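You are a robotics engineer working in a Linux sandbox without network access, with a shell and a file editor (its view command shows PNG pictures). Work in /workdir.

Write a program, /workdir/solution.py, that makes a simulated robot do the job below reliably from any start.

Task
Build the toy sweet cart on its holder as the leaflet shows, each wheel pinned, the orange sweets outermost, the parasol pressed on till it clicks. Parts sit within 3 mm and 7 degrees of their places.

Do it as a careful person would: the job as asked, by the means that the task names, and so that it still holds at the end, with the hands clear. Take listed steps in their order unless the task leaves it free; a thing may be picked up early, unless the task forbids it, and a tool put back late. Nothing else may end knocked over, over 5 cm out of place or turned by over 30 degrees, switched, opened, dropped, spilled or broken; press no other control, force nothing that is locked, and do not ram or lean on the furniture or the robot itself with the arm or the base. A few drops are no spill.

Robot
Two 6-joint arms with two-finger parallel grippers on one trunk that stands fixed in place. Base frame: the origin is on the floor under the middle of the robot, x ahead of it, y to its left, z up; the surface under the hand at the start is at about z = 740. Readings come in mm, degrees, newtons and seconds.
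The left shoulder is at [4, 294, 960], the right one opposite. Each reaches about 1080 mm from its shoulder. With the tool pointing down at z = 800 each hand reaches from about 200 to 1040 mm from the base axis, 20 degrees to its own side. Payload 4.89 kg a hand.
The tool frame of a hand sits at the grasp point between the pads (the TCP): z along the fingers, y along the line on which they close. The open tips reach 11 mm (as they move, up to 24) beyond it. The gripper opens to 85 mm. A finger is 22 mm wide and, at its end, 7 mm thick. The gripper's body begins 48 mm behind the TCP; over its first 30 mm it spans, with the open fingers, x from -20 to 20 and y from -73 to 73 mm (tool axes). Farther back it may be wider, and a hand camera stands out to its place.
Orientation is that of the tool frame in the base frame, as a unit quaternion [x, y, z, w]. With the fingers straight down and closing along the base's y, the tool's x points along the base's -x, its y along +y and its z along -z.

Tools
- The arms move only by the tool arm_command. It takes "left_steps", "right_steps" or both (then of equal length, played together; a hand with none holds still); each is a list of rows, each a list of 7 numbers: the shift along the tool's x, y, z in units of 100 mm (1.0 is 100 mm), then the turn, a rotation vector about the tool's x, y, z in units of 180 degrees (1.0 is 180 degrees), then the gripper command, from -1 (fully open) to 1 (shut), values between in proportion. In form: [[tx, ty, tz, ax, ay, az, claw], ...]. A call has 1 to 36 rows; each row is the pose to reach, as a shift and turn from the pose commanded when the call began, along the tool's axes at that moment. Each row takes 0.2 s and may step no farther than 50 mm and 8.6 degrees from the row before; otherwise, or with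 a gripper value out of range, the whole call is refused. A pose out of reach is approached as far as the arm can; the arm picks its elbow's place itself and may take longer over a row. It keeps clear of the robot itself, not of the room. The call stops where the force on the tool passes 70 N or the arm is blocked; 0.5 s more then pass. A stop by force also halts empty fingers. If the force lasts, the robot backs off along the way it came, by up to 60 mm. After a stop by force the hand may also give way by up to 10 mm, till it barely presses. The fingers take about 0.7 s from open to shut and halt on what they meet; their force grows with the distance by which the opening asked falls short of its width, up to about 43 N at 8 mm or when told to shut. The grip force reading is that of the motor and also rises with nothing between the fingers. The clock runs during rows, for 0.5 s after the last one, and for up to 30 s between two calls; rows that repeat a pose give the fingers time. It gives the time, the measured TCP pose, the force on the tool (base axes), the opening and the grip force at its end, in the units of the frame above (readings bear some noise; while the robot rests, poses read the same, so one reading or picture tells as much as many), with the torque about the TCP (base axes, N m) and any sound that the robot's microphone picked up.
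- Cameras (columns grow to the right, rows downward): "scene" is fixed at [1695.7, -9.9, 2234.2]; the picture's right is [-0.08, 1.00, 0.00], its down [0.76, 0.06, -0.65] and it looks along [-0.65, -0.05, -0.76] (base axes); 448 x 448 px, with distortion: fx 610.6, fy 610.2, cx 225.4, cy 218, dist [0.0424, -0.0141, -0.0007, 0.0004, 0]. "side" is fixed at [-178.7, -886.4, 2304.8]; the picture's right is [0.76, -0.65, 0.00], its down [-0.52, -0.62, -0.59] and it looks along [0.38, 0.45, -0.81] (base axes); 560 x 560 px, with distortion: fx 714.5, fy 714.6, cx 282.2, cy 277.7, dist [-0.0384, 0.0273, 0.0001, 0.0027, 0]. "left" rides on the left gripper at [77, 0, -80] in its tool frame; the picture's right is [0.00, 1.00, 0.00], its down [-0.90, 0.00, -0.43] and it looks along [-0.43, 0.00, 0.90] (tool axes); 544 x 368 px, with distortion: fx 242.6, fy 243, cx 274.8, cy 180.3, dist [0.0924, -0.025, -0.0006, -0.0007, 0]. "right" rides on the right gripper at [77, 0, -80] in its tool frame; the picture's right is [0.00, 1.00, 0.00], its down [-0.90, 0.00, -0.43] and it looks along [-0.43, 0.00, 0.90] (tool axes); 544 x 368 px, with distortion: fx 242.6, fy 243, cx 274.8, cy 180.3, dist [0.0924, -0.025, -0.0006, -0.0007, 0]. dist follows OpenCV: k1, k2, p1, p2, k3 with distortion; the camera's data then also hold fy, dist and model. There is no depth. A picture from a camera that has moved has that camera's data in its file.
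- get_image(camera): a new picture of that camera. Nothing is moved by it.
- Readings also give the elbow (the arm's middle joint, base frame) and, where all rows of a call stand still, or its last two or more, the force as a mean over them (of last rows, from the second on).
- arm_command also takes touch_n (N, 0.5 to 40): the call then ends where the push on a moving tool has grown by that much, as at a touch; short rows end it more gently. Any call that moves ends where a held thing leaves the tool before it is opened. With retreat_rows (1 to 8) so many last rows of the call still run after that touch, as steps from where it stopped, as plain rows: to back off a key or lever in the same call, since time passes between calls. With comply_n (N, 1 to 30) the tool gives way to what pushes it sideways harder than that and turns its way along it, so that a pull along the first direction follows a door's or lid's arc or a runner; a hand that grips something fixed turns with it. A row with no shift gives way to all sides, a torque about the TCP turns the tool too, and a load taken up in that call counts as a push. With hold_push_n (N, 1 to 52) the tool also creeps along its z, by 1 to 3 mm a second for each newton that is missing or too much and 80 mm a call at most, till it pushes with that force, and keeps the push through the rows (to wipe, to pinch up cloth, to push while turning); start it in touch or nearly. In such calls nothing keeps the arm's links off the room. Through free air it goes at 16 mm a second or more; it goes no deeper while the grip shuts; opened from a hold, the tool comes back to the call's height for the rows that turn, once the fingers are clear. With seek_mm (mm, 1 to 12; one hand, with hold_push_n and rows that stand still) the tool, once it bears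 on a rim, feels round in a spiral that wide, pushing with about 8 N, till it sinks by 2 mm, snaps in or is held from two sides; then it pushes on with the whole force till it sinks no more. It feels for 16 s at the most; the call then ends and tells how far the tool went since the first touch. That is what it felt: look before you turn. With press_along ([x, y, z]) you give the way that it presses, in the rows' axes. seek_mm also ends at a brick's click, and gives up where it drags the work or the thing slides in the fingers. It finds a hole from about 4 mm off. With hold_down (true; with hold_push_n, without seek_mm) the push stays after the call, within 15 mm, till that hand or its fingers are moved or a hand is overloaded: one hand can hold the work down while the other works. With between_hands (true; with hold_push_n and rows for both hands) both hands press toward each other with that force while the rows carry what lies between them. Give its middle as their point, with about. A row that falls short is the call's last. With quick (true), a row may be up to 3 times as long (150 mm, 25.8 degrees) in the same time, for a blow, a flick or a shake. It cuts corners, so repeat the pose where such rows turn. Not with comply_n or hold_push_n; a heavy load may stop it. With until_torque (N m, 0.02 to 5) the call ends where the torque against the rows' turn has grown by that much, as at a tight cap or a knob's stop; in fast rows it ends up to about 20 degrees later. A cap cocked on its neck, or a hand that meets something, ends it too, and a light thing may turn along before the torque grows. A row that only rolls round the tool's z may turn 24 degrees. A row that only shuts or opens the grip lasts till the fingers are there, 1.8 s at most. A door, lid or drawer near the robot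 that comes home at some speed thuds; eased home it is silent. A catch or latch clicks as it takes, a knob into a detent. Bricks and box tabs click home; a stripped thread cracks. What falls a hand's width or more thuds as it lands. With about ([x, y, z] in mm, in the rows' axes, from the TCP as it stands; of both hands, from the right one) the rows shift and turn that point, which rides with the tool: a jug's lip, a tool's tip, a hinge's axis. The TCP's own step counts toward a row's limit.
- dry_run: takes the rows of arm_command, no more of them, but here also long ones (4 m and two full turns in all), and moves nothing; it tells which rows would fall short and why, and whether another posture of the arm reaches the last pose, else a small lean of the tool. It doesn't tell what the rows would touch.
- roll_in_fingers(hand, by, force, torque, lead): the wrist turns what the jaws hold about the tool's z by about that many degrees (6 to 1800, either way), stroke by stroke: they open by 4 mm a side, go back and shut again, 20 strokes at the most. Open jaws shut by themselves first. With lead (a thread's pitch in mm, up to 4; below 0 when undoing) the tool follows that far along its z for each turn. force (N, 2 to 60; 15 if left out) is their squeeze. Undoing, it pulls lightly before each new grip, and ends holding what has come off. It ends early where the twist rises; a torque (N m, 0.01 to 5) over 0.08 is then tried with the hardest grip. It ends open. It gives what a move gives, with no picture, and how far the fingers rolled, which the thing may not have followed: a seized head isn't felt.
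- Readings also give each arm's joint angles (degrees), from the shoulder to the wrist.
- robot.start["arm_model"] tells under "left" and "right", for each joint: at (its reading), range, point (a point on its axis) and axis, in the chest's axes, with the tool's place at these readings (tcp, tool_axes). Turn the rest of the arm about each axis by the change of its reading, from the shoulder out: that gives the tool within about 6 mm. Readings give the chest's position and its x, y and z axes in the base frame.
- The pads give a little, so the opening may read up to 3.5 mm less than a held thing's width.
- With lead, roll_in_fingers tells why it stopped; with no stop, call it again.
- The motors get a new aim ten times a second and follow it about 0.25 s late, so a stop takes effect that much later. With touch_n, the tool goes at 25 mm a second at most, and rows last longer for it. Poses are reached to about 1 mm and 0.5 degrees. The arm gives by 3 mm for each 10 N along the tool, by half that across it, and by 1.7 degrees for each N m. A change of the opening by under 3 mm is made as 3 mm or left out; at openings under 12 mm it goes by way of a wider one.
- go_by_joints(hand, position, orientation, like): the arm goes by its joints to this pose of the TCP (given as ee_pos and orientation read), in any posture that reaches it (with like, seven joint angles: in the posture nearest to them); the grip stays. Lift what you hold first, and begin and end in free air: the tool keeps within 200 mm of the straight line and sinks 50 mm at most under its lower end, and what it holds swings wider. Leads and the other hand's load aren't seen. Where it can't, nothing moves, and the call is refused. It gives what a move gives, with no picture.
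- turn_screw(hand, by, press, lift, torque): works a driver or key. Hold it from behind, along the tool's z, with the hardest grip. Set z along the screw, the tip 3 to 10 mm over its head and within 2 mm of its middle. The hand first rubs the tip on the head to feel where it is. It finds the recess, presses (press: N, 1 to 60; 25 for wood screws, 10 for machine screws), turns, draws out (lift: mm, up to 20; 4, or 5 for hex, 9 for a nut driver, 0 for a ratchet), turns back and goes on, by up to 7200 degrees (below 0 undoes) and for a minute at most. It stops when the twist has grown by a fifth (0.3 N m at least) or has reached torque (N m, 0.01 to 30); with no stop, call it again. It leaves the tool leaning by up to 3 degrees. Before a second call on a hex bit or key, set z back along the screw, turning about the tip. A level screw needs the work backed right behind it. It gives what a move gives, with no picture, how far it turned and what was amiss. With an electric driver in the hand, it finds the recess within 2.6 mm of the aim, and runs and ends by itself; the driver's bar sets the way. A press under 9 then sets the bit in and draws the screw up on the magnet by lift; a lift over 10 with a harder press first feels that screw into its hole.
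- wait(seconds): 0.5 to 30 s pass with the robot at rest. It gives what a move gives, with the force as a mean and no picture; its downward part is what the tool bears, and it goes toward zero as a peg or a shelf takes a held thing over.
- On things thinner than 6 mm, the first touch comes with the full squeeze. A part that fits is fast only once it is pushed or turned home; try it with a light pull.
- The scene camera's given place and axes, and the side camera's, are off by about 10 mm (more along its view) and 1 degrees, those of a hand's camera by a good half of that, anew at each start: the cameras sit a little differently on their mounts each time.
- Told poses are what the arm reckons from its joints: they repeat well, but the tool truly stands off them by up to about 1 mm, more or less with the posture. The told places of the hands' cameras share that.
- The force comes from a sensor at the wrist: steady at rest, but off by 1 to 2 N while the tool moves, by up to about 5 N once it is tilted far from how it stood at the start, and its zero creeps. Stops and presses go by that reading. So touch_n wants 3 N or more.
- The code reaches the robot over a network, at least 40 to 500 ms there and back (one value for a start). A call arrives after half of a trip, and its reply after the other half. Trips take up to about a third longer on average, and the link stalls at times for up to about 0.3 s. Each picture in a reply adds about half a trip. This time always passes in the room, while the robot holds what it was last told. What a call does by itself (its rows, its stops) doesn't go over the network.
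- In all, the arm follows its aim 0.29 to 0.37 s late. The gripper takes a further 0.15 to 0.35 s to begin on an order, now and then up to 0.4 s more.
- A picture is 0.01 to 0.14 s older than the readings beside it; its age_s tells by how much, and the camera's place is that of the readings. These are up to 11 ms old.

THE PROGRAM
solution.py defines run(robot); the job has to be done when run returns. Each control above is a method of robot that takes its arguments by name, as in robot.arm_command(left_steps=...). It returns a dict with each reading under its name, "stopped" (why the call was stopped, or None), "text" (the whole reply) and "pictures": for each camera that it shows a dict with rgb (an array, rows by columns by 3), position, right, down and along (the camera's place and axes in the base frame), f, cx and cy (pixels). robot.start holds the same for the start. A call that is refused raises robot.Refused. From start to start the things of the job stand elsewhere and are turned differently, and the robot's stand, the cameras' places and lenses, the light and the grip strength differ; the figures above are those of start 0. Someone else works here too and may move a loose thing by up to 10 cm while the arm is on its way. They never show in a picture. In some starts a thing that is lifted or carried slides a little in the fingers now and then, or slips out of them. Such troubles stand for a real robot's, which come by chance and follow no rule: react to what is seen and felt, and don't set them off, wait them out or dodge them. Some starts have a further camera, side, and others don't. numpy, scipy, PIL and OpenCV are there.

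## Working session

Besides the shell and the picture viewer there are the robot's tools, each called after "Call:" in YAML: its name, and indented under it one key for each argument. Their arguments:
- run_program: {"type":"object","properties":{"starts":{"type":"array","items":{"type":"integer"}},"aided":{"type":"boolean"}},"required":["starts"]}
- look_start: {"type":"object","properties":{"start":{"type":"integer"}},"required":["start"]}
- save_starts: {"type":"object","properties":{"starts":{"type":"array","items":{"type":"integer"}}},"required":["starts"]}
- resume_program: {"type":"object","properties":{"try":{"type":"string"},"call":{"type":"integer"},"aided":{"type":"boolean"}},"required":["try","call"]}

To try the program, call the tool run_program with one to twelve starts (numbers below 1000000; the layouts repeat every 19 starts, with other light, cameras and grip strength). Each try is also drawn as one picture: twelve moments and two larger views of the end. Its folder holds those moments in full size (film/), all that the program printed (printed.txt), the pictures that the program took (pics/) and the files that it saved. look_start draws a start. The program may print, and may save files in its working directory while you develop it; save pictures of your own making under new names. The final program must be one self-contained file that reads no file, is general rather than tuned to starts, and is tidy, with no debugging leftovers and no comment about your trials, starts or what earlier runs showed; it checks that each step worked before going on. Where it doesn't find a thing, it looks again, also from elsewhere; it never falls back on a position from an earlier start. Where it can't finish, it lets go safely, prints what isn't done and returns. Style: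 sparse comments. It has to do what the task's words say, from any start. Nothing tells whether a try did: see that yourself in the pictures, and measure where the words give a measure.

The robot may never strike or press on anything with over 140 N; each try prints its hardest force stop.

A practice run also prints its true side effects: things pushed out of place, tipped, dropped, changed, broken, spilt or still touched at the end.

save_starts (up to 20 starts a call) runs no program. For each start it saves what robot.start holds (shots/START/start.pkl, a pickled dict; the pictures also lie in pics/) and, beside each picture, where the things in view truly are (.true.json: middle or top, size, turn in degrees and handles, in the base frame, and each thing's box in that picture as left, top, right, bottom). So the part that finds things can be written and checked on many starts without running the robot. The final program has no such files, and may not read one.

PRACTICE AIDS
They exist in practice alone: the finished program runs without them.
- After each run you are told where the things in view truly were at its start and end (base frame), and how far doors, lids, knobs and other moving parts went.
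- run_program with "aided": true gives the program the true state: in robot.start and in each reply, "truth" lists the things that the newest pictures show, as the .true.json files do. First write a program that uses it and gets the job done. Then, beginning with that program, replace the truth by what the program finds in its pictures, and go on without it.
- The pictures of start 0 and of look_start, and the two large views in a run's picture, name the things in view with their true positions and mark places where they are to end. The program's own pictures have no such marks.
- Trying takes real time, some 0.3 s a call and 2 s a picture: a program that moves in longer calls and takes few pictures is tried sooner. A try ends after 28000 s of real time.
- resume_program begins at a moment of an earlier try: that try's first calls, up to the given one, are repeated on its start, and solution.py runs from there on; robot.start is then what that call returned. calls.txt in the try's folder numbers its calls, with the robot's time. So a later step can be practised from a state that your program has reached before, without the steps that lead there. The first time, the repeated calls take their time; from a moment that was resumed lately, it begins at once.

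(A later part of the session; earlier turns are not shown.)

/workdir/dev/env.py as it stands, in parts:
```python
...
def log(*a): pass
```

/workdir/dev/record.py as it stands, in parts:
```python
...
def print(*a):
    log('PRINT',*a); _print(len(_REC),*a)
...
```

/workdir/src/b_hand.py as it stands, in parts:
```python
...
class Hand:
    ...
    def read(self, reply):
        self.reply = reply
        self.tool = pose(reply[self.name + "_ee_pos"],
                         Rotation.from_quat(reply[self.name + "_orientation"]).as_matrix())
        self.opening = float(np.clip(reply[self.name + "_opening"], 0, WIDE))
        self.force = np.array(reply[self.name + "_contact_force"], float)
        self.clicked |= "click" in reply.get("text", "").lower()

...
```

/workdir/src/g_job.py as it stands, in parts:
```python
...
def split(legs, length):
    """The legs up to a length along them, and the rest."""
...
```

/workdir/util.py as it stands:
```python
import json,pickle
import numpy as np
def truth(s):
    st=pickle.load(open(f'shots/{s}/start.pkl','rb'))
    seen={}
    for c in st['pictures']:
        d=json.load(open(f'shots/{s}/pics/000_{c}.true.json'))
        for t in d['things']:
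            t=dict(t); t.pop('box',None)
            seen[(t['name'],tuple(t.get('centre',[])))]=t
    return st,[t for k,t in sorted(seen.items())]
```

```bash
cd /workdir; ls runs/008_start12; cat runs/008_start12/log.txt | cut -c1-220 | head -230
```

```text
calls.txt
film
film.png
log.txt
pics
printed.txt
rec.pkl
solution.py
21 cal (([-2.8 , -1.28, -0.64, -0.17,  0.09,  0.33,  0.04, -2.07,  0.16, -0.02, -0.  , -0.28]), (0.2245913557862099), (0.814472124573938), 7) [725.23 -20.34 740.16]
48 cal (([ 5.3 , -5.2 ,  7.49, -0.22,  0.01, -0.06,  0.15,  0.39,  0.04,  0.04,  0.02, -0.13]), (0.300144165732221), (0.9273169698462594), 7) [725.37 -19.95 740.04]
54 leaflet [((1.06), ([1074.7,  -63.2,  874. ]))]
54 bottle [((0.78), ([1066.4, -571.1,  872.5]))]
54 paint box [((0.98), ([1080.5,  499.6,  746.8]))]
54 big rack [((0.98), ([792.3, 275.5, 748. ]))]
54 small rack [((1.29), ([ 615.3, -264.8,  751.4])), ((1.29), ([615.3, 225.1, 751.7]))]
54 block [((1.24), ([ 742.1, -385.9,  754.4]))]
54 parasol [((1.17), ([ 951. , -364.2,  761.2]))]
54 pole [((0.86), ([ 742.1, -386.3,  807.6]))]
54 wheel [((1.08), ([569.1, 105. , 768.4])), ((1.08), ([ 865.5, -171.1,  767.9])), ((1.0), ([533. , -74.3, 768.1])), ((0.95), ([ 580.6, -402.7,  767.9]))]
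54 long board [((1.06), ([837. , 272.1, 765.2])), ((0.87), ([792.4, 275.2, 764.7]))]
54 short board [((1.03), ([903.6, 310. , 755.9])), ((0.99), ([546.3, 181.1, 755.7]))]
54 orange sweet [((1.18), ([771.7,  76.5, 761.7])), ((1.17), ([795.2, 151.8, 761.2]))]
54 white sweet [((1.34), ([585. ,  42.7, 761.9])), ((1.27), ([ 771.7, -156.5,  761.3]))]
54 pin [((1.16), ([863.9,  61.3, 746.2])), ((1.06), ([ 813.2, -207.9,  745.9])), ((1.05), ([ 600.5, -115.8,  746.5])), ((1.03), ([887.5, 124.3, 746.1]))]
54 MOVE orange sweet left aside [46. 96. 22.] [-180.     20.     -0.04] 40 40
58 take [ 0.2   0.07 -0.03 -0.01  0.01  0.  ] 0.89 53
60 error [ 0.46 -0.38 -0.31 -0.05  0.24  0.15]
61 grip 29.5
65 load [-0.4   0.24  0.17 -0.92 -0.06  0.21] 0.38 38
65 slid [-2.54  0.3   3.46 -0.25  0.44  0.35] 0.44 38
70 down [ 0.81  0.23  0.03 -0.01  0.01  0.  ] 0.9 53
70 MOVE wheel right seat [-192.  -54.   28.] [-58.12 -66.22  54.97] 25 25
75 take [-0.07  0.38 -0.17 -0.01 -0.01 -0.19] 0.63 120
77 error [-0.34 -0.43  0.12 -0.06  0.02  0.12]
78 grip 56.0
83 load [-1.54 -0.4   1.45  0.09 -0.29 -0.22] 0.67 117
83 slid [-2.86 -0.37  2.81 -0.    0.67 -0.12] 0.68 122
85 load [-0.23 -0.07  0.11  0.03 -0.22  0.07] 0.63 120
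85 slid [-0.35 -0.07  0.21  0.03 -0.2   0.03] 0.62 120
85 chassis [ 0.41 -0.32 -0.12  0.12 -0.03 -0.  ] 0.92 588
85 line [-0.12 -0.98 -0.31 -0.04 -0.84  0.  ]
87 load [-0.24 -0.05  0.12  0.04 -0.35  0.02] 0.62 121
87 slid [-0.32 -0.03  0.21 -0.02 -0.26  0.06] 0.62 122
87 chassis [ 0.21 -0.48 -0.17  0.12 -0.01  0.01] 0.91 605
87 line [ 0.23  0.47 -0.09 -0.06  0.13  0.  ]
89 load [-0.24 -0.06  0.17  0.02 -0.13  0.07] 0.62 121
89 slid [-0.3  -0.04  0.23 -0.02 -0.17  0.15] 0.62 123
89 chassis [ 0.18 -0.34 -0.19  0.09 -0.02 -0.  ] 0.92 607
89 line [ 0.17  0.48 -0.08 -0.01  0.37  0.  ]
91 load [-0.21 -0.06  0.17  0.09 -0.07 -0.04] 0.63 121
91 slid [-0.27 -0.05  0.23  0.07 -0.05 -0.01] 0.63 122
91 chassis [ 0.04 -0.36 -0.17  0.09 -0.01 -0.01] 0.91 611
91 line [-0.46 -0.19  0.42  0.35 -0.26  0.  ]
93 load [-0.17 -0.04  0.07  0.16 -0.18 -0.05] 0.64 120
93 slid [-0.23 -0.04  0.15  0.11 -0.1  -0.03] 0.63 120
93 chassis [ 0.08 -0.41 -0.11  0.06 -0.01  0.  ] 0.91 602
93 line [-0.41 -0.09  0.36 -0.18 -0.34 -0.  ]
95 poke 0 0 stopped in row 21 (right hand): the force on the tool changed by as much as was asked; the commanded pose now lies on the row's line, as far along as the tool got 0.37 [ 0.  -2.1 -1.3] [-1.82  0.56  0.37  0.2
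98 chassis [ 0.48  0.49 -0.04  0.01 -0.03 -0.04] 0.91 831
98 seated [-0.61  0.12  0.7   0.41  1.09  0.  ] 0.58 98
98 MOVE wheel right seat [ 140. -151.   28.] [ 57.88 -66.46  54.93] 25 25
103 take [ 0.27  0.46 -0.01 -0.01 -0.05 -1.18] 0.7 120
105 error [-0.33  0.12 -0.42  0.14 -0.15 -0.02]
106 grip 55.5
111 load [-1.38 -0.09  1.56 -0.19 -0.1   0.24] 0.62 116
111 slid [-2.93 -0.16  3.05  0.08  0.94 -0.01] 0.65 122
113 load [-0.16 -0.03 -0.03 -0.03 -0.45  0.08] 0.6 120
113 slid [-0.26  0.    0.02 -0.1  -0.52  0.04] 0.6 121
113 chassis [ 0.59  0.52  0.12 -0.08 -0.03 -0.01] 0.79 620
113 line [-0.1  -0.93 -0.7   0.16 -0.24 -0.  ]
115 load [-0.18 -0.06  0.01 -0.08 -0.41  0.22] 0.63 120
115 slid [-0.18 -0.03  0.01 -0.11 -0.4   0.18] 0.62 122
115 chassis [ 0.75  0.6   0.2  -0.09 -0.    0.01] 0.8 629
115 line [ 0.13 -0.38  0.12 -0.2  -0.18 -0.  ]
117 load [-0.15 -0.07 -0.06 -0.02 -0.49  0.15] 0.63 119
117 slid [-0.14 -0.1  -0.08 -0.01 -0.53  0.15] 0.64 119
117 chassis [ 0.88  0.24  0.18 -0.07 -0.01  0.01] 0.79 612
117 line [ 0.03  0.54 -0.54  0.25 -0.3   0.  ]
119 load [-0.29  0.03  0.04 -0.08 -0.53  0.05] 0.65 121
119 slid [-0.39  0.02  0.13 -0.11 -0.5   0.06] 0.65 122
119 chassis [ 0.7   0.45  0.11 -0.08 -0.01 -0.01] 0.8 631
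119 line [ 0.25 -0.12  0.04 -0.34  0.39 -0.  ]
120 poke 0 0 stopped in row 6 (right hand): the force on the tool changed by as much as was asked; the commanded pose now lies on the row's line, as far along as the tool got 37.91 [-0.6  0.7 -1. ] [-0.77  0.08 37.91  0.
122 push 8 stopped in row 19 (right hand): the force on the tool changed by as much as was asked; the commanded pose now lies on the row's line, as far along as the tool got 1.35 [-0.7 -2.2 -1.3] [-0.35  0.13  1.35  0.29
124 push 12 stopped in row 4 (right hand): the force on the tool changed by as much as was asked; the commanded pose now lies on the row's line, as far along as the tool got 1.28 [-0.7 -1.7 -1.1] [-0.74  0.06  1.28  0.23
126 push 18 None 1.24 [ -2.5 -13.5  -0.8] [-1.34 -0.02  1.24  0.25  0.05 -0.07]
129 chassis [ 0.72  0.72 -0.11  0.06 -0.09  0.18] 0.85 1033
129 seated [-0.33 -0.17  0.21  0.29  1.36 -0.  ] 0.42 112
129 MOVE wheel right seat [-145. -383.   28.] [-57.85  66.38  55.07] 25 25
133 take [ 0.1  -0.1   0.09 -0.3  -0.14 -0.48] 0.74 121
135 error [-0.01 -0.38 -0.31  0.01  0.19 -0.23]
136 grip 55.5
140 load [-1.29 -0.16 -0.27 -0.06 -0.11  0.19] 0.6 121
140 slid [-1.8  -0.18  0.17 -0.06  0.13  0.15] 0.63 123
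142 load [-1.52 -0.24 -0.08  0.02 -0.08  0.2 ] 0.64 118
142 slid [-2.01 -0.21  0.38 -0.01  0.11  0.15] 0.63 121
142 chassis [ 0.15  0.24 -0.41 -0.18  0.08  0.18] 0.85 566
142 line [-0.52 -0.81  0.05 -0.08 -0.3   0.  ]
144 load [-1.54 -0.2  -0.07 -0.07 -0.07  0.2 ] 0.62 118
144 slid [-2.22 -0.21  0.57 -0.01  0.33  0.16] 0.61 119
144 chassis [ 0.07  0.23 -0.26 -0.16  0.01  0.18] 0.85 540
144 line [ 0.27  0.38  0.24 -0.03  0.42  0.  ]
146 load [-1.57 -0.2  -0.06 -0.06 -0.03  0.2 ] 0.62 118
146 slid [-2.16 -0.22  0.5  -0.02  0.26  0.13] 0.61 119
146 chassis [ 0.07  0.33 -0.39 -0.18  0.02  0.19] 0.86 543
146 line [ 0.35  0.42  0.24  0.47 -0.24 -0.  ]
148 load [-1.47 -0.25 -0.12 -0.03 -0.03  0.13] 0.66 118
148 slid [-1.94 -0.21  0.31  0.06  0.09  0.11] 0.65 120
148 chassis [-0.14  0.13 -0.43 -0.18  0.03  0.18] 0.86 543
148 line [-0.69 -0.2  -0.54 -0.11 -0.26  0.  ]
150 load [-1.55 -0.21 -0.09  0.01 -0.01  0.16] 0.64 118
150 slid [-2.27 -0.17  0.62  0.04  0.36  0.13] 0.61 119
150 chassis [ 0.03  0.21 -0.48 -0.18  0.02  0.17] 0.85 542
150 line [ 0.46  0.18  0.35 -0.1   0.49 -0.  ]
152 poke 0 0 stopped in row 21 (right hand): the force on the tool changed by as much as was asked; the commanded pose now lies on the row's line, as far along as the tool got 0.13 [ 0.   2.1 -0.7] [-0.06 -0.08  0.13  0.
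155 chassis [ 0.15 -0.59 -0.23 -0.05  0.07  0.32] 0.91 770
155 seated [-0.48  0.26  0.19  0.25  2.89  0.01] 0.73 111
155 MOVE wheel left seat [-156.  125.   28.] [58.15 66.14 55.03] 25 25
160 take [-0.45 -0.3   0.36  0.   -0.02  0.07] 0.84 121
162 error [-0.82  0.31  0.14 -0.2  -0.24 -0.06]
163 grip 56.0
167 load [-0.26  0.11  1.14  0.02 -1.01 -0.09] 0.65 103
167 slid [-3.39  0.27  4.34 -0.08  1.01  0.04] 0.76 108
169 load [ 0.07 -0.14  0.78 -0.01 -1.36  0.1 ] 0.59 104
169 slid [-3.83  0.16  4.85 -0.08  1.35  0.04] 0.64 108
169 chassis [-0.26  0.02  0.15  0.01  0.14  0.39] 0.76 602
169 line [ 0.03 -0.38  0.37  0.32 -0.27 -0.  ]
171 load [ 0.19  0.04  0.73 -0.01 -1.23  0.04] 0.58 104
171 slid [-3.74  0.11  4.71 -0.    1.31 -0.  ] 0.63 109
171 chassis [-0.31  0.13  0.08 -0.01  0.11  0.41] 0.77 595
171 line [-0.01  0.61 -0.11  0.29  0.25  0.  ]
173 load [-0.02 -0.11  0.86  0.05 -1.33  0.05] 0.6 103
173 slid [-3.49  0.19  4.45 -0.1   1.15  0.07] 0.65 108
173 chassis [-0.24 -0.03  0.23  0.04  0.12  0.39] 0.77 598
173 line [ 0.31 -0.33  0.37 -0.25 -0.22  0.  ]
175 load [-0.16 -0.    1.06 -0.   -1.06  0.03] 0.6 103
175 slid [-3.35  0.2   4.31 -0.15  0.95  0.08] 0.71 108
175 chassis [-0.28 -0.26  0.07  0.02  0.11  0.39] 0.78 599
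175 line [ 0.15  0.28 -0.2   0.07  0.28  0.  ]
177 load [-0.5  -0.08  1.36  0.02 -0.91  0.02] 0.64 103
177 slid [-3.12  0.12  4.1  -0.07  0.73  0.06] 0.76 106
177 chassis [-0.33 -0.2   0.17  0.01  0.11  0.39] 0.78 599
177 line [ 4.03  0.31 -1.68  0.13  2.05 -0.  ]
179 poke 0 0 stopped in row 5 (left hand): the force on the tool changed by as much as was asked; the commanded pose now lies on the row's line, as far along as the tool got 41.25 [0.2 0.8 0.5] [ 0.29  0.68 41.25 -0.12  
182 poke 1 0 stopped in row 20 (left hand): the force on the tool changed by as much as was asked; the commanded pose now lies on the row's line, as far along as the tool got 0.77 [0.3 1.9 0.1] [-2.07  0.67  0.77 -0.14  
185 chassis [ 0.68 -0.68  0.04 -0.07  0.03 -0.09] 0.82 906
185 seated [-0.12  0.1  -0.05  0.38  1.93  0.01] 0.73 116
185 MOVE pin right seat [  88. -188.    6.] [ 57.85 -85.66  60.92] 52 38
190 take [ 0.55  0.41 -0.09 -0.01  0.01  0.22] 0.81 65
192 error [-0.06 -0.08  0.55  0.42  0.43  0.02]
193 grip 12.0
198 load [-0.93 -0.6  -0.23 -0.12 -1.32  0.17] 0.5 37
198 slid [-2.62 -0.63  1.78 -0.06 -1.31  0.14] 0.49 38
200 load [-0.81  0.09 -0.46 -0.02 -1.18 -0.01] 0.44 36
200 slid [-8.4  -0.38  7.69  0.35  6.54 -0.24] 0.46 40
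200 chassis [ 0.55 -0.43  0.07 -0.06  0.04 -0.13] 0.76 482
200 line [ 0.23  1.03  0.4  -0.18 -0.05 -0.  ]
202 load [-0.98 -0.15 -0.39  0.04 -1.02 -0.03] 0.44 37
202 slid [-9.22 -0.33  8.79  0.22  6.76 -0.13] 0.53 40
202 chassis [ 0.75 -0.5   0.07 -0.06  0.07 -0.14] 0.76 480
202 line [-0.25  0.08 -0.44  0.03  0.5   0.  ]
203 poke 0 0 stopped in row 10 (right hand): the force on the tool changed by as much as was asked; the commanded pose now lies on the row's line, as far along as the tool got -0.22 [-0.4  0.3  3.4] [-0.18 -0.26 -0.22  0
206 chassis [ 0.39  0.03  0.16 -0.09  0.06 -0.15] 0.76 428
206 seated [-0.03  0.2  -0.46  0.94 -0.58 -0.  ] 0.2 47
206 MOVE pin left seat [162. 144.   6.] [58.2  85.34 61.04] 52 38
211 take [-0.69 -0.73  0.23  0.01  0.    0.3 ] 0.83 63
213 error [-0.18 -0.42 -0.12 -0.33 -0.15 -0.15]
214 grip 12.0
219 load [-1.04 -0.87 -0.27  0.4  -0.06 -0.13] 0.51 38
219 slid [-3.02 -0.84  0.86  0.38  3.68 -0.15] 0.53 37
221 load [-0.71 -0.27 -0.13  0.09 -0.33 -0.02] 0.47 37
221 slid [-1.97 -0.35  1.97  0.28 -2.15 -0.13] 0.48 36
221 chassis [ 0.5  -0.81  0.08  0.03 -0.08  0.08] 0.69 441
221 line [-1.19 -0.42  0.32  0.34 -0.3   0.  ]
223 load [-0.59  0.16 -0.13 -0.26 -0.95  0.16] 0.52 38
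223 slid [-1.26  0.15  1.26 -0.23 -2.88  0.14] 0.53 36
223 chassis [ 0.7  -0.92  0.17  0.03 -0.09  0.09] 0.65 449
223 line [ 0.12  0.44  0.39  0.29 -0.62 -0.  ]
225 load [-0.68  0.05 -0.29 -0.21 -0.17  0.14] 0.45 38
225 slid [-7.73  0.15  8.94 -0.    2.27 -0.04] 0.48 42
225 chassis [ 0.63 -0.89  0.09  0.08 -0.09  0.09] 0.66 447
225 line [-0.17  0.14 -0.44 -0.41  0.61 -0.  ]
226 poke 0 0 None -0.82 [ 0.2 -0.6  4. ] [ 0.2   0.08 -0.82  0.35 -0.35 -0.02]
229 chassis [ 0.53 -0.33 -0.16 -0.04 -0.02  0.06] 0.79 418
229 seated [-0.01 -0.07 -1.22  0.47 -0.04  0.  ] 0.45 42
229 MOVE pin right aside [139.  81.   6.] [180.     0.     5.96] 8 8
234 take [-0.4   0.13 -0.    0.02  0.01 -0.36] 0.79 71
236 error [-0.09 -0.3   0.03 -0.22  0.26  0.24]
237 grip 31.5
241 load [-0.3  -0.85 -0.04 -0.45  0.19  0.71] 0.28 59
241 slid [ 15.38   0.82 -22.07  -0.67   2.36   0.82] 0.49 47
246 down [-1.07 -0.14  0.01  0.01  0.   -2.84] 0.81 32
246 MOVE pin left seat [179.   2.   6.] [-57.8   85.58  61.08] 45 45
251 take [ 0.16 -0.9  -0.1   0.03 -0.01  2.44] 0.85 66
253 error [ 0.05  0.41 -0.05 -0.13 -0.09 -0.08]
254 grip 12.0
259 load [ 0.79  0.13  0.65  0.04  1.78 -0.07] 0.52 37
259 slid [-8.14 -0.09  9.86 -0.01  4.55  0.03] 0.68 42
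261 load [ 0.06  0.26 -0.19  0.09  0.37 -0.28] 0.6 42
261 slid [ 4.46  0.21 -4.39 -0.07 -0.95 -0.06] 0.62 41
261 chassis [ 0.55 -0.88  0.   -0.03 -0.02 -0.08] 0.36 372
261 line [-0.25  0.58 -0.14 -0.36  0.36  0.  ]
263 load [ 0.13  0.17 -0.25  0.22  0.38 -0.38] 0.59 42
263 slid [ 1.14  0.07 -3.62  0.11  4.95 -0.22] 0.63 40
263 chassis [ 0.53 -0.77 -0.25  0.02  0.02 -0.07] 0.38 371
263 line [-0.47  0.44  0.15 -0.11  0.09  0.  ]
265 load [ 0.08 -0.03 -0.11  0.04  0.03 -0.05] 0.48 42
265 slid [ 4.22 -0.01 -4.57  0.13  0.13 -0.2 ] 0.54 40
265 chassis [ 0.56 -0.83 -0.1   0.01  0.03 -0.06] 0.34 375
265 line [-0.06 -1.17 -0.04  0.26 -0.27 -0.  ]
267 load [ 0.21  0.16 -0.35  0.11  0.38 -0.25] 0.61 42
267 slid [ 1.52  0.26 -3.55  0.05  3.92 -0.25] 0.67 40
267 chassis [ 0.24 -0.65 -0.16 -0.01  0.02 -0.05] 0.35 377
267 line [ 0.    0.58  0.36  0.04  0.09 -0.  ]
269 load [ 0.13  0.37 -0.27 -0.03  0.43 -0.2 ] 0.65 42
269 slid [ 0.58  0.12 -3.18  0.13  5.36 -0.24] 0.64 39
269 chassis [ 0.49 -0.9  -0.24  0.    0.05 -0.07] 0.35 374
269 line [0.2  0.82 0.28 0.17 0.14 0.  ]
271 poke 0 0 None -2.43 [-0.6  0.   4.1] [ 0.28  0.89 -2.43  0.06  0.54 -0.03]
274 chassis [ 0.24 -0.47 -0.74  0.25  0.08 -0.03] 0.48 405
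274 seated [-0.01  0.28 -7.   -3.13  0.16 -0.  ] 0.33 51
274 MOVE pin right aside [-125.  -96.    6.] [-180.    -80.      5.96] 0 0
279 take [ 0.93  0.17 -0.38 -0.03  0.06  0.68] 0.84 66
281 error [ 0.37  0.25  0.3   0.15 -0.56 -0.25]
282 grip 12.0
287 load [-0.15 -0.03  0.41 -0.01  0.25  0.22] 0.85 32
287 slid [-1.26 -0.13  1.9   0.01 -2.28  0.24] 0.85 32
292 down [ 0.92 -0.17 -0.03 -0.01 -0.    0.56] 0.85 66
292 MOVE pin right seat [-180.  -81.    6.] [-58.15 -85.42  60.96] 52 38
296 take [ 0.53  0.64  0.13 -0.02  0.02 -0.03] 0.88 65
298 error [ 0.14  0.41 -0.09  0.09  0.01 -0.05]
299 grip 12.0
304 load [-0.17  0.6   0.12 -0.15 -0.62 -0.02] 0.37 38
304 slid [-1.48  0.47  2.97 -0.24 -5.89  0.07] 0.43 37
306 load [-0.41 -0.06 -0.04 -0.13  0.04  0.1 ] 0.35 37
306 slid [-1.92 -0.06  2.63 -0.   -3.65  0.02] 0.34 37
306 chassis [ 0.96  0.9  -0.03 -0.11  0.1   0.05] 0.76 467
306 line [-0.51  0.1  -0.26  0.16  0.33 -0.  ]
```

View /workdir/runs/008_start12/film.png

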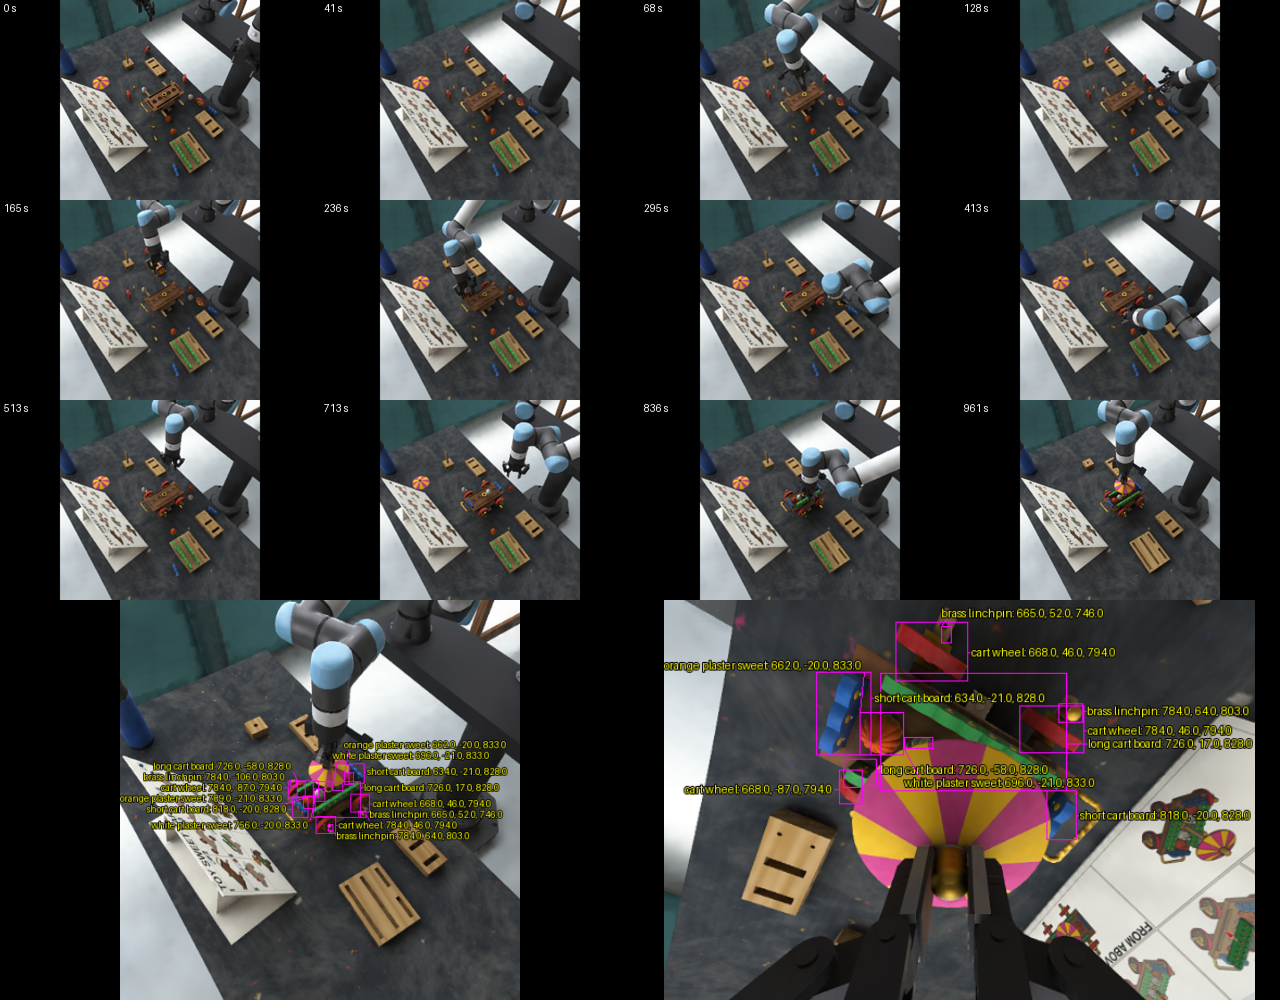

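```bash
cd /workdir; sed -i 's/xxx/xxx/' /dev/null 2>/dev/null; short(){ sed -e 's/stopped in row \([0-9]*\) ([a-z]* hand): the force on the tool changed by as much as was asked; the commanded pose now lies on the row.s line, as far along as the tool got/T\1/' -e 's/  */ /g'; }; cat runs/008_start12/log.txt | short | awk '$1>=306' | grep -v " slid \| chassis \| line " | cut -c1-200; cat dev/draw.py
```

```text
306 load [-0.41 -0.06 -0.04 -0.13 0.04 0.1 ] 0.35 37
308 load [-0.39 0.4 -0.09 -0.14 0.32 0.02] 0.27 36
310 load [-0.37 0.13 0.17 0.01 -0.84 -0.03] 0.37 36
311 poke 0 0 T6 11.27 [-0.6 -0.1 2.8] [-0.17 -0.39 11.27 0.31 1.14 0.05]
314 poke 1 0 T5 10.74 [ 0. -0.6 2.7] [-1.94 -0.36 10.74 0.38 1.07 0.02]
317 poke -1 0 T5 10.44 [0.2 0. 3. ] [ 0.46 -0.64 10.44 0.38 1.07 0.02]
320 poke 2 0 T5 11.47 [-0.5 -0.8 2.7] [-2.57 -0.2 11.47 0.31 1.14 0.05]
323 poke -2 0 None -2.13 [0.2 0.3 3.2] [ 1.93 0.15 -2.13 0.31 1.14 0.05]
326 seated [-0.09 0.47 -0.32 -2.98 -0.9 0. ] 0.34 47
326 MOVE short board left seat [-179. 201. 16.] [-91.97 0.14 71.93] 0 0
331 take [ 0.27 -0.02 0.32 0.02 -0.09 0.18] 0.72 77
333 error [ 0.42 -0.35 0.3 -0.03 0. -0.11]
334 grip 9.2
339 load [-0.32 -0.18 0.26 0.26 -0.94 0.4 ] 0.79 32
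341 load [-0.49 -0.13 0.09 0.27 -0.3 0.28] 0.82 31
343 load [-0.34 -0.15 0.07 0.08 -0.19 0.19] 0.81 32
345 load [-0.31 -0.08 0.18 0.27 -0.87 0.27] 0.77 32
347 load [-0.32 -0.07 0.13 0.42 -0.47 0.13] 0.81 32
349 load [-0.3 -0.07 0.08 0.23 -0.34 0.05] 0.81 32
351 poke 0 0 T7 -0.33 [-0.1 0.1 1.3] [ 0.58 -0.82 -0.33 0.05 -0.07 0.1 ]
354 seated [-0.58 -0.5 1.75 -0.38 -2.1 0.17] 0.84 68
354 MOVE short board left seat [178. 330. 16.] [92.02 -0.24 71.87] 0 0
357 take [-0.22 0.16 0.36 0.01 0.05 -0.43] 0.81 76
359 error [ 0.16 -0.59 -0.4 0.07 -0.21 0.03]
360 grip 8.8
364 load [-0.62 -0.22 0.15 -0.09 -1.21 0.45] 0.79 29
366 load [-0.45 -0.03 -0.05 0.14 -1.11 0.1 ] 0.83 30
368 load [-0.56 -0.13 -0.03 0.28 -0.66 0.26] 0.77 30
370 load [-0.48 -0.15 -0.05 -0.21 -0.95 0.18] 0.79 27
372 load [-0.47 0.01 -0.13 0.14 -0.78 -0.06] 0.83 30
374 load [-0.6 -0.13 -0.03 0.23 -0.54 0.23] 0.78 29
376 poke 0 0 T7 0.72 [0.7 0.5 1.3] [-0.81 0.19 0.72 0.19 0.32 0.18]
379 seated [-0.12 -0.13 -0.53 -1.36 0.86 0.24] 0.61 66
379 MOVE white sweet left seat [-140. 63. 22.] [-29.97 0.01 73.91] 0 0
382 take [ 0.02 0.14 0.28 0.03 -0.04 -0. ] 0.91 60
384 error [-0.61 -0.27 0.23 0.13 0.1 -0.02]
385 grip 30.0
389 load [-0.67 0.11 -0.42 -5.15 -0.7 0.23] 0.55 44
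391 load [-0.58 0.19 -0.25 -4.8 -1.21 0.1 ] 0.5 44
393 load [-0.8 0.39 -0.03 -4.57 -0.97 -0.32] 0.51 45
395 load [-0.25 0.05 0.34 -0.2 0.64 0.31] 0.76 43
396 poke 0 0 T4 5.42 [-0.2 -0.3 -0.3] [ 0.26 -0.01 5.42 0.11 -0.64 0.03]
399 poke 1 0 T4 6.71 [-0.9 0.3 0.4] [-0.38 0.37 6.71 -0.01 -0.66 0.03]
402 poke -1 0 T6 0.81 [ 0.1 -0.5 2. ] [ 1.02 -0.06 0.81 -0.02 -0.54 0.04]
405 seated [-0.23 0.28 -1.41 -1.2 0.46 -0.01] 0.86 48
405 MOVE orange sweet left seat [-179. 20. 21.] [-63.97 0.08 73.92] 0 0
408 take [-0.05 0.2 0.16 -0.13 0.12 0. ] 0.83 68
410 error [ 0.73 -0.96 0.43 -0.28 -0.3 0.18]
411 grip 29.5
415 load [-1.12 -0.09 0.03 -0.11 0.37 -0.76] 0.81 55
417 load [-1.08 -0.01 0.02 -0.07 0.73 0.8 ] 0.65 56
419 load [-1.06 -0.05 0.08 0.09 0.31 -0.89] 0.71 55
421 load [-1.06 -0.04 0.04 -0.12 0.55 -0.85] 0.7 55
423 load [-1.08 -0.11 0.12 0.34 0.56 -0.4 ] 0.7 55
424 poke 0 0 None -2.66 [ 0. -0.8 1. ] [-0.29 0.05 -2.66 -0.59 -0.09 -0.01]
427 seated [ 0.32 -0.01 -4.45 -1.02 2.32 -0. ] 0.73 55
427 MOVE white sweet right seat [ 46. -137. 21.] [30.03 -0.11 73.89] 0 0
431 take [-0.02 0.76 0.28 -0.03 -0.06 -0. ] 0.86 60
433 error [ 0.03 0.57 0.5 0.02 0.17 -0.24]
434 grip 29.5
438 load [-0.79 -0.16 -0.46 0.21 1.04 -1.87] 0.76 48
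440 load [-0.97 -0.12 -0.12 -0.11 1.56 -1.04] 0.77 49
442 load [-0.98 -0.2 -0.17 0.2 1.48 -0.94] 0.76 48
443 poke 0 0 None -1.57 [0. 0.1 2.7] [-0.12 -0.17 -1.57 -0.12 -0.02 -0.01]
446 seated [-0.49 0.26 -1.47 0.44 1.66 -0.03] 0.82 46
446 MOVE orange sweet left seat [ 70. 172. 21.] [64.03 -0.18 73.88] 0 0
450 take [-0.28 -0.27 0.15 -0.1 0.09 0. ] 0.78 68
452 error [ 0.47 0.41 0.07 0.19 -0.07 -0.16]
453 grip 28.5
457 load [-0.51 -0.07 0.3 0.73 0.59 0.43] 0.66 53
459 load [-0.59 0.18 0.54 1.79 -0.23 0.97] 0.57 55
461 load [-0.41 0.09 0.12 0.62 0.63 0.54] 0.56 54
463 load [-0.75 0.03 0.81 1.09 0.3 -0.95] 0.57 53
465 load [-0.65 0.19 0.68 1.45 -0.06 1.37] 0.55 56
467 load [-0.58 -0.02 0.53 1.06 0.29 -0.32] 0.54 55
469 poke 0 0 None -2.39 [0.3 0.9 1.8] [-0.4 -0.32 -2.39 -0.09 0. 0.06]
472 seated [-0.08 -0.05 -1.23 0.93 -1.6 -0.03] 0.71 54
472 MOVE long board left seat [ 67. 295. 25.] [ 0.1 36.95 71.93] 0 0
475 take [ 0.05 -0.42 0.3 -0.05 0.08 -0.14] 0.96 134
477 error [ 0.05 0.21 -0.36 -0.08 0.12 -0.15]
478 grip 8.8
482 load [-0.32 -0.15 -0.98 0.76 1.58 -0.08] 0.92 106
484 load [ 0.07 -0.02 -0.72 0.29 1.03 -0.1 ] 0.81 108
486 load [ 0.04 -0.25 -0.95 0.99 1.28 -0.03] 0.89 106
488 load [ 0.03 -0.14 -0.9 1.02 1.3 -0.12] 0.88 107
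490 load [ 0.11 -0.01 -0.74 0.16 1.02 -0.14] 0.81 105
492 load [ 0.06 -0.19 -0.97 0.88 1.22 -0.06] 0.86 108
494 poke 0 0 T7 0.79 [0.4 0.4 0.4] [-0.23 -0.26 0.79 -0.73 0.41 0.28]
497 seated [ 0.27 -0.63 3.12 -1.13 3.84 0.24] 0.73 156
497 MOVE long board left seat [112. 292. 25.] [ -0.05 -37.05 71.87] 0 0
500 take [ 0.15 -0.59 0.13 0.02 0.03 0.03] 0.96 135
502 error [ 0.05 0.29 0.13 0.25 -0.31 0. ]
503 grip 8.8
507 load [-0.13 -0.17 0.02 0.88 0.41 0.02] 0.93 106
509 load [-0.87 -0.08 -0.09 0.69 0.83 -0.05] 0.86 110
511 load [-0.86 -0.09 -0.08 0.81 0.69 -0.04] 0.92 106
513 load [-0.66 -0.09 -0.22 0.83 0.72 -0.07] 0.91 109
515 load [-0.51 -0.04 0.09 0.78 0.38 -0.05] 0.93 107
517 load [-0.8 -0.07 0.09 0.78 0.63 -0.03] 0.91 107
519 poke 0 0 T7 1.16 [ 0. -0.3 0.9] [ 0.44 0.21 1.16 0.03 0.23 -0.12]
521 push 8 T4 0.06 [ 0.8 -0.2 1.9] [ 0.5 0.33 0.06 -0.08 0.57 -0.12]
524 seated [-0.36 -0.53 0.62 -1.51 0.75 -0.19] 0.72 127
524 MOVE pole right seat [ 17. -366. 68.] [ 0.03 -0.05 72. ] 0 0
528 take [ 0.79 -0.34 -0. -0. 0.08 -0. ] 0.46 32
530 error [-0.34 -0.06 -0.01 0. -0.06 -0.05]
531 grip 12.0
536 load [-0.19 -0.3 -0.41 -0.18 -1.1 0.02] 0.77 46
538 load [-0.11 -0.23 -0.37 -0.16 -1.16 0.05] 0.7 47
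540 load [-0.1 -0.21 -0.33 -0.14 -1.18 0.04] 0.69 47
542 load [-0.14 -0.24 -0.38 -0.11 -1.12 0.05] 0.7 47
544 load [-0.09 -0.21 -0.36 -0.12 -1.16 0.05] 0.69 47
546 load [-0.17 -0.24 -0.38 -0.13 -1.16 0.01] 0.68 46
548 poke 0 0 T14 -0.56 [-0.5 -0.2 1.2] [ 0.87 -0.98 -0.56 -0.3 -0.01 0.03]
551 seated [-0.16 -0.72 1.7 -0.21 -0.85 -0.02] 0.63 31
551 MOVE parasol right seat [ 226. -344. 21.] [ 0.06 -0.13 184. ] 0 0
554 take [-0.54 0.84 0.88 -0.13 0.03 0. ] 0.73 115
556 error [ 0.51 0.22 0.01 -0.32 0.31 -0.02]
557 grip 15.5
561 load [-0.25 -0.16 -0.12 -0.34 0.09 0.01] 0.67 119
563 load [-0.13 -0.13 -0.09 -0.32 -0.03 0.04] 0.69 119
565 load [-0.2 -0.13 -0.11 -0.31 0.05 0.05] 0.68 119
567 load [-0.24 -0.08 -0.22 -0.27 0.13 0.04] 0.69 120
569 load [-0.13 -0.14 -0.14 -0.31 -0.01 0.06] 0.68 120
571 load [-0.21 -0.09 -0.15 -0.28 0.07 0.02] 0.68 119
573 poke 0 0 None -2.9 [0.6 0.2 0.1] [ 0.76 0.28 -2.9 -0.36 -0.24 -0.08]
574 press clock: 957.6
left_ee_pos: [349.3, 579.8, 1089.1]
left_orientation: [0.001, 1.0, -0.001, 0.002]
left_contact_force: [-0.2, 0.4, -0.4]
left_ft_torque: [-0.06, -0.01, -0.01]
left_opening: 16.8
left_finger_force: 0.1
left_joint angles: [-53.0, -26.6, 0.0, 117.9, 91.4, 89.8, -53.1]
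left_elbow: [-49.0, 264.1, 1340.1]
right_ee_pos: [727.2, -20.5, 966.3]
right_orientation: [0.501, 0.865, -0.002, 0.002]
right_contact_force: [0.1, -0.2, 1.2]
right_ft_torque: [0.04, 0.01, 0.02]
right_opening: 15.5
right_finger_force: 30.9
right_joint angles: [21.1, 41.4, 0.0, 59.0, 100.3, 90.4, 81.3]
right_elbow: [319.8, -312.1, 1278.9]
right joints allow a turn about the tool's z of: [90.0, -250.0]
chest position: [0.1, -0.1, 959.9]
chest axes: [[1.0, 0.0, 0.0], [0.0, 1.0, 0.0], [0.0, 0.0, 1.0]]
heard: snap
T10
575 press clock: 961.0
left_ee_pos: [348.8, 579.7, 1089.3]
left_orientation: [0.001, 1.0, -0.001, 0.002]
left_contact_force: [-0.1, 0.6, -0.1]
left_ft_torque: [-0.08, 0.0, 0.0]
left_opening: 16.8
left_finger_force: 0.0
left_joint angles: [-53.0, -26.6, 0.0, 117.9, 91.4, 89.8, -53.1]
left_elbow: [-49.0, 264.1, 1340.1]
right_ee_pos: [727.2, -20.0, 961.4]
right_orientation: [0.501, 0.866, -0.001, 0.001]
right_contact_force: [-0.5, -0.5, 30.6]
right_ft_torque: [-0.03, 0.13, 0.02]
right_opening: 15.5
right_finger_force: 30.7
right_joint angles: [21.1, 41.6, 0.0, 59.4, 101.0, 90.2, 81.2]
right_elbow: [321.0, -312.0, 1277.8]
right joints allow a turn about the tool's z of: [90.0, -250.0]
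chest position: [-0.8, -0.1, 960.1]
chest axes: [[1.0, 0.0, 0.0008], [0.0, 1.0, 0.0], [-0.0008, 0.0, 1.0]]
575 PRINT elf.tool[:3, :3].T @ offset), **options)
 ~~~~~~~~~~^^^^^^^^^^^^^^^^^^^^^^^^^^^^^^^^^^^^^^^^^^^^^^^
 return self.command([twist(d * k / count) for k in (*range(1, count + 1), count)], **options)
 ~~~~~~~~~~~~^^^^^^^^^^^^^^^^^^^^^^^^^^^^^^^^^^^^^^^^^^^^^^^^^^^^^^^^^^^^^^^^^^^^^^^^^^
 self.read(self.robot.arm_command(**{self.name + "_steps": rows}, **options))
 ~~~~~~~~~~~~~~~~~~~~~~^^^^^^^^^^^^^^^^^^^^^^^^^^^^^^^^^^^^^^^^^^^
 r=getattr(s._r,name)(**k); _REC.append((name,k,_pack(r))); return r
 ~~~~~~~~~~~~^^
Refused: 45 is not a number from 0.5 to 40
def picture_of(view,sc=1):
    im=np.clip(view.rgb*62,0,255).astype(np.uint8); im[~view.free]//=2
    return cv2.resize(im,None,fx=sc,fy=sc,interpolation=cv2.INTER_CUBIC)
def draw(view,things,sc=1,im=None,col=(0,255,255),others=None):
    if im is None: im=picture_of(view,sc)
    for t in things:
        oth=[o for o in (things if others is None else others) if o is not t]
        e=view.edges(t.shape,t.place,1,view.hiders(t.shape,t.place,oth),spacing=3/sc)
        if e is None: continue
        uv=((view.pixels(apply(inv(view.pose),e[0]))+.5)*sc).astype(int)
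        im[uv[:,1],uv[:,0]]=col
    return im
def crop(view,things,centre,half,size=300,others=None):
    q=apply(inv(view.pose),centre); c=view.pixels(q[None])[0]; w=half/q[2]*view.f; sc=size/2/w
    A=np.array([[sc,0,size/2-c[0]*sc],[0,sc,size/2-c[1]*sc]]); im=cv2.warpAffine(picture_of(view),A,(size,size),flags=cv2.INTER_CUBIC)
    for t in things:
        oth=[o for o in (things if others is None else others) if o is not t]
        e=view.edges(t.shape,t.place,1,view.hiders(t.shape,t.place,oth),spacing=5/sc)
        if e is None: continue
        for p in view.pixels(apply(inv(view.pose),e[0]))@A[:,:2].T+A[:,2]:
            if (p>0).all() and (p<size-1).all(): im[int(p[1]+.5),int(p[0]+.5)]=(0,255,255)
    return im
def label(im,text):
    cv2.putText(im,str(text),(4,16),cv2.FONT_HERSHEY_SIMPLEX,.5,(255,255,0),1); return im
def sheet(ims,cols,out='v/a.png'):
    ims=list(ims); ims+=[np.zeros_like(ims[0])]*(-len(ims)%cols)
    cv2.imwrite(out,np.vstack([np.hstack(ims[i:i+cols]) for i in range(0,len(ims),cols)])[...,::-1])
```

```bash
cd /workdir; cat > dev/short.sh <<'E'
#!/bin/bash
# usage: short.sh run from to [grep -v pattern]
sed -e 's/stopped in row \([0-9]*\) ([a-z]* hand): the force on the tool changed by as much as was asked; the commanded pose now lies on the row.s line, as far along as the tool got/T\1/' -e 's/  */ /g' -e 's/\[ /[/g' runs/$1/log.txt | awk -v a=${2:-0} -v b=${3:-99999} '$1+0>=a && $1+0<=b' | grep -vE "${4:-^$}" | cut -c1-200
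E
chmod +x dev/short.sh; dev/short.sh 008_start2 250 380 " chassis | line "; cat > dev/rec.py <<'E'
exec(open('/workdir/dev/env.py').read())
def rec_of(run):
    d=pickle.load(open(f'runs/{run}/rec.pkl','rb')); return d
def raw(r,cam=None):
    p=r['pictures'][cam or next(iter(r['pictures']))]; return dict(p,rgb=cv2.imdecode(p['rgb'],1))
def calls(run,a,b):
    R=rec_of(run)[1]
    for i in range(a-1,min(b,len(R))):
        n,k,r=R[i]
        if n=='get_image': print(i+1,'image',k['camera']); continue
        h='left' if 'left_steps' in k else 'right'; rows=k.get(h+'_steps',[[0]*7])
        print(i+1,h,len(rows),np.array(rows[-1])*(100,100,100,180,180,180,1),{x:y for x,y in k.items() if 'steps' not in x},'t',r['clock'],r[h+'_ee_pos'],'F',r[h+'_contact_force'],'o',r[h+'_opening'],r[h+'_finger_force'],(r['stopped'] or '')[:60],[l for l in r['text'].split('\n') if l.startswith('heard')])
E
python3 - <<'E'
exec(open('/workdir/dev/rec.py').read())
calls('008_start2',358,373)
E
```

```text
251 poke 0 0 T10 0.42 [1.6 -0.4 1.8] [0.54 -0.26 0.42 -0.16 0. 0.1 ]
254 seated [-0.14 0. -1.23 -0.71 0.27 0.01] 0.37 45
254 MOVE pin left aside [-104. 22. 7.] [-180. 0. 6.36] 35 5
258 take [-0.19 0.54 0.25 -0.01 -0. 0.03] 0.84 71
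260 error [-0.11 -0.01 -0.46 -0.31 0.04 0.29]
261 grip 31.6
266 load [-0.21 -1.1 0.02 -0.36 -1.54 0.49] 0.81 60
266 slid [0.43 -1.08 0.69 -0.41 -7.55 0.38] 0.82 60
271 down [1.03 0.67 0.26 0.01 0.02 -1.77] 0.85 71
271 MOVE pin left seat [-181. 1. 7.] [57.86 85.56 61.05] 52 38
276 take [-0.14 -0.02 0.44 0.03 0.01 0.69] 0.83 65
278 error [0.03 1. 25.09 0.39 0.02 -0.5 ]
279 grip 0.0
279 PRINT pin: the fingers stand at 0.0 mm; trying again
288 found pin [443.86 81.71 746.36] 1.042175643310183
288 MOVE pin left seat [-181. 1. 7.] [57.86 85.56 61.05] 52 38
291 take [0.37 -0.2 0.46 0.01 -0.01 -1.29] 0.85 63
293 error [0.1 -0.46 23.36 -0.4 0. 0.6 ]
294 grip 0.0
294 PRINT pin: the fingers stand at 0.0 mm; trying again
303 found pin [443.85 81.6 746.19] 1.0666672947487594
303 MOVE pin left seat [-181. 1. 7.] [57.86 85.56 61.05] 45 45
306 take [0.53 -0.04 0.41 0.01 0.02 -0.03] 0.83 66
308 error [-0.21 -0.41 0.13 -0.05 -0.21 -0.05]
309 grip 12.1
313 load [-0.91 -0.67 -0.05 -0.03 1.08 0.16] 0.48 36
313 slid [-5.46 -0.49 6.53 0.41 -2.26 -0.29] 0.65 37
315 load [0.33 0.51 0.03 -0.09 -0.22 -0.12] 0.45 39
315 slid [4.79 0.24 -7.17 -0.1 3.29 -0.01] 0.49 37
317 load [0.35 0.53 -0.17 -0.27 -0.33 0.04] 0.46 39
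317 slid [4.15 0.58 -3.38 -0.17 -2.98 -0.09] 0.45 36
319 load [0.2 0.21 -0.04 -0.13 -0.28 0.04] 0.43 40
319 slid [4.62 0.14 -4.17 -0.06 -2.13 0. ] 0.43 37
321 load [0.3 0.28 0. 0.06 -0.32 -0.16] 0.47 39
321 slid [3.41 0.49 -2.58 -0.14 -2.27 -0.08] 0.5 37
323 load [0.51 0.49 0.02 -0.18 -0.4 -0.03] 0.53 39
323 slid [3.72 0.6 -2.74 -0.11 -2.93 -0.16] 0.53 37
324 poke 0 0 T5 12.19 [0.6 -0.3 2.4] [0.69 -0.13 12.19 -0.2 0.41 -0.02]
327 poke 1 0 T4 11.74 [0.5 0. 2.3] [-1.05 -0.9 11.74 -0.25 0.51 0.09]
330 poke -1 0 T5 10.34 [0.6 1.9 2.5] [2.72 -0.26 10.34 -0.27 0.33 0.01]
333 poke 2 0 T4 12.25 [0.8 0. 1.9] [-2.17 -1.13 12.25 -0.22 0.33 0.16]
336 poke -2 0 T9 -0.81 [0.8 0.6 2. ] [4.55 -0.57 -0.81 -0.17 0.44 0.06]
339 seated [0.15 -0.34 -7.01 0.21 -2.58 0. ] 0.32 46
339 MOVE short board left seat [211. 166. 16.] [92. 0.11 71.9 ] 0 0
343 take [0.6 -0.77 0.43 0.03 -0.12 0.07] 0.75 76
345 error [-0.4 -0.41 0.62 0.01 0.02 0.16]
346 grip 8.8
350 load [0.23 -0.03 0.19 -0.23 -0.05 0.32] 0.75 30
350 slid [0.56 -0.15 0.87 -0.35 -2.47 0.51] 0.76 32
352 load [-0.16 -0.14 0.29 -0.22 0.25 0.35] 0.7 30
352 slid [-0.28 -0.16 0.89 -0.27 -0.86 0.39] 0.71 30
354 load [0.03 -0.12 0.21 -0.2 0.14 0.34] 0.76 30
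354 slid [0.22 -0.15 0.64 -0.29 -1.34 0.4 ] 0.74 30
356 load [0.23 -0.19 0.04 -0.33 0.03 0.56] 0.8 31
356 slid [0.26 -0.15 0.06 -0.25 -0.11 0.5 ] 0.76 32
358 load [0.25 -0.06 -0.01 0.34 0.17 0.13] 0.73 31
358 slid [0.32 -0.03 0.02 0.33 -0.01 0.06] 0.74 29
360 load [-0.09 -0.15 0.33 -0.36 0.14 0.35] 0.77 30
360 slid [0.09 -0.12 0.24 -0.21 0.05 0.38] 0.72 30
362 poke 0 0 T7 0.27 [-0.4 -0.5 2. ] [-0.53 -0.35 0.27 0.13 0.2 0.05]
365 seated [-0.32 0.75 1.28 1.34 -2.88 0.43] 0.58 65
365 MOVE short board left seat [197. 224. 17.] [-92. -0.21 71.9 ] 0 0
368 take [0.56 0.38 0.34 0.1 -0. 0.36] 0.78 77
370 error [0.47 -0.16 0.2 -0.22 0.11 -0.1 ]
371 grip 0.0
371 PRINT short board: the fingers stand at 0.0 mm; trying again
358 image left
359 left 2 [ 0.96  0.15 -0.74 -0.45 -0.11  0.24  1.  ] {'touch_n': 5} t 626.6 [716.8, 79.6, 862.9] F [0.4, 0.5, 0.3] o 8.8 43.9  []
360 image left
361 left 2 [-0.1   0.05  0.21  0.29 -0.14  0.04  1.  ] {'touch_n': 5} t 628.0 [716.7, 79.6, 862.8] F [0.3, 0.8, 0.1] o 8.8 44.1  []
362 left 7 [ 0.02  0.02 14.27  0.    0.    0.    1.  ] {'touch_n': 5} t 630.1 [716.8, 79.5, 851.8] F [-0.1, 0.3, 2.1] o 8.8 43.7 stopped in row 7 (left hand): the force on the tool changed  []
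363 left 2 [0.  0.  0.  0.  0.  0.  0.6] {} t 631.4 [716.8, 79.5, 851.8] F [-0.1, 0.6, 1.3] o 16.8 0.1  []
364 left 7 [ -0.04  -0.17 -62.    -0.     0.     0.     0.6 ] {} t 633.5 [716.8, 79.3, 913.3] F [0.2, 0.0, -0.1] o 16.8 0.1  []
365 image left
366 left 14 [225.72 104.77  22.99  -0.11   0.08 -96.06   0.41] {} t 637.3 [821.1, 305.5, 890.3] F [-0.3, -0.3, 0.3] o 24.8 0.0  []
367 left 6 [-0.46 -0.63 48.94 -0.13  0.12 -0.21  0.41] {} t 639.2 [822.2, 304.9, 841.1] F [0.1, 0.3, 1.1] o 24.8 0.1  []
368 image left
369 left 8 [-0.04  0.47 61.64  0.27 -0.02 -0.11  0.41] {'touch_n': 7} t 642.7 [821.8, 305.3, 779.9] F [0.0, 0.4, 0.9] o 24.8 0.0  []
370 left 2 [-0.45  0.04  0.2  -0.22  0.11 -0.1   0.41] {'touch_n': 5} t 643.8 [822.7, 305.6, 779.9] F [0.1, 0.3, 0.5] o 24.8 0.0  []
371 left 2 [0. 0. 0. 0. 0. 0. 1.] {} t 645.0 [822.7, 305.5, 779.8] F [0.7, 0.4, 0.3] o 0.0 35.5 stopped in row 1 (left hand): the held thing left the tool;  ['heard: crash']
372 left 2 [0.   0.   0.   0.   0.   0.   0.62] {} t 646.7 [822.7, 305.5, 779.8] F [0.4, 0.3, 0.4] o 16.0 0.1  []
373 left 10 [   0.07    0.37 -110.2     0.     -0.      0.      0.62] {} t 649.5 [822.8, 305.2, 889.5] F [-0.1, -0.4, 0.7] o 16.0 0.2  []
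```

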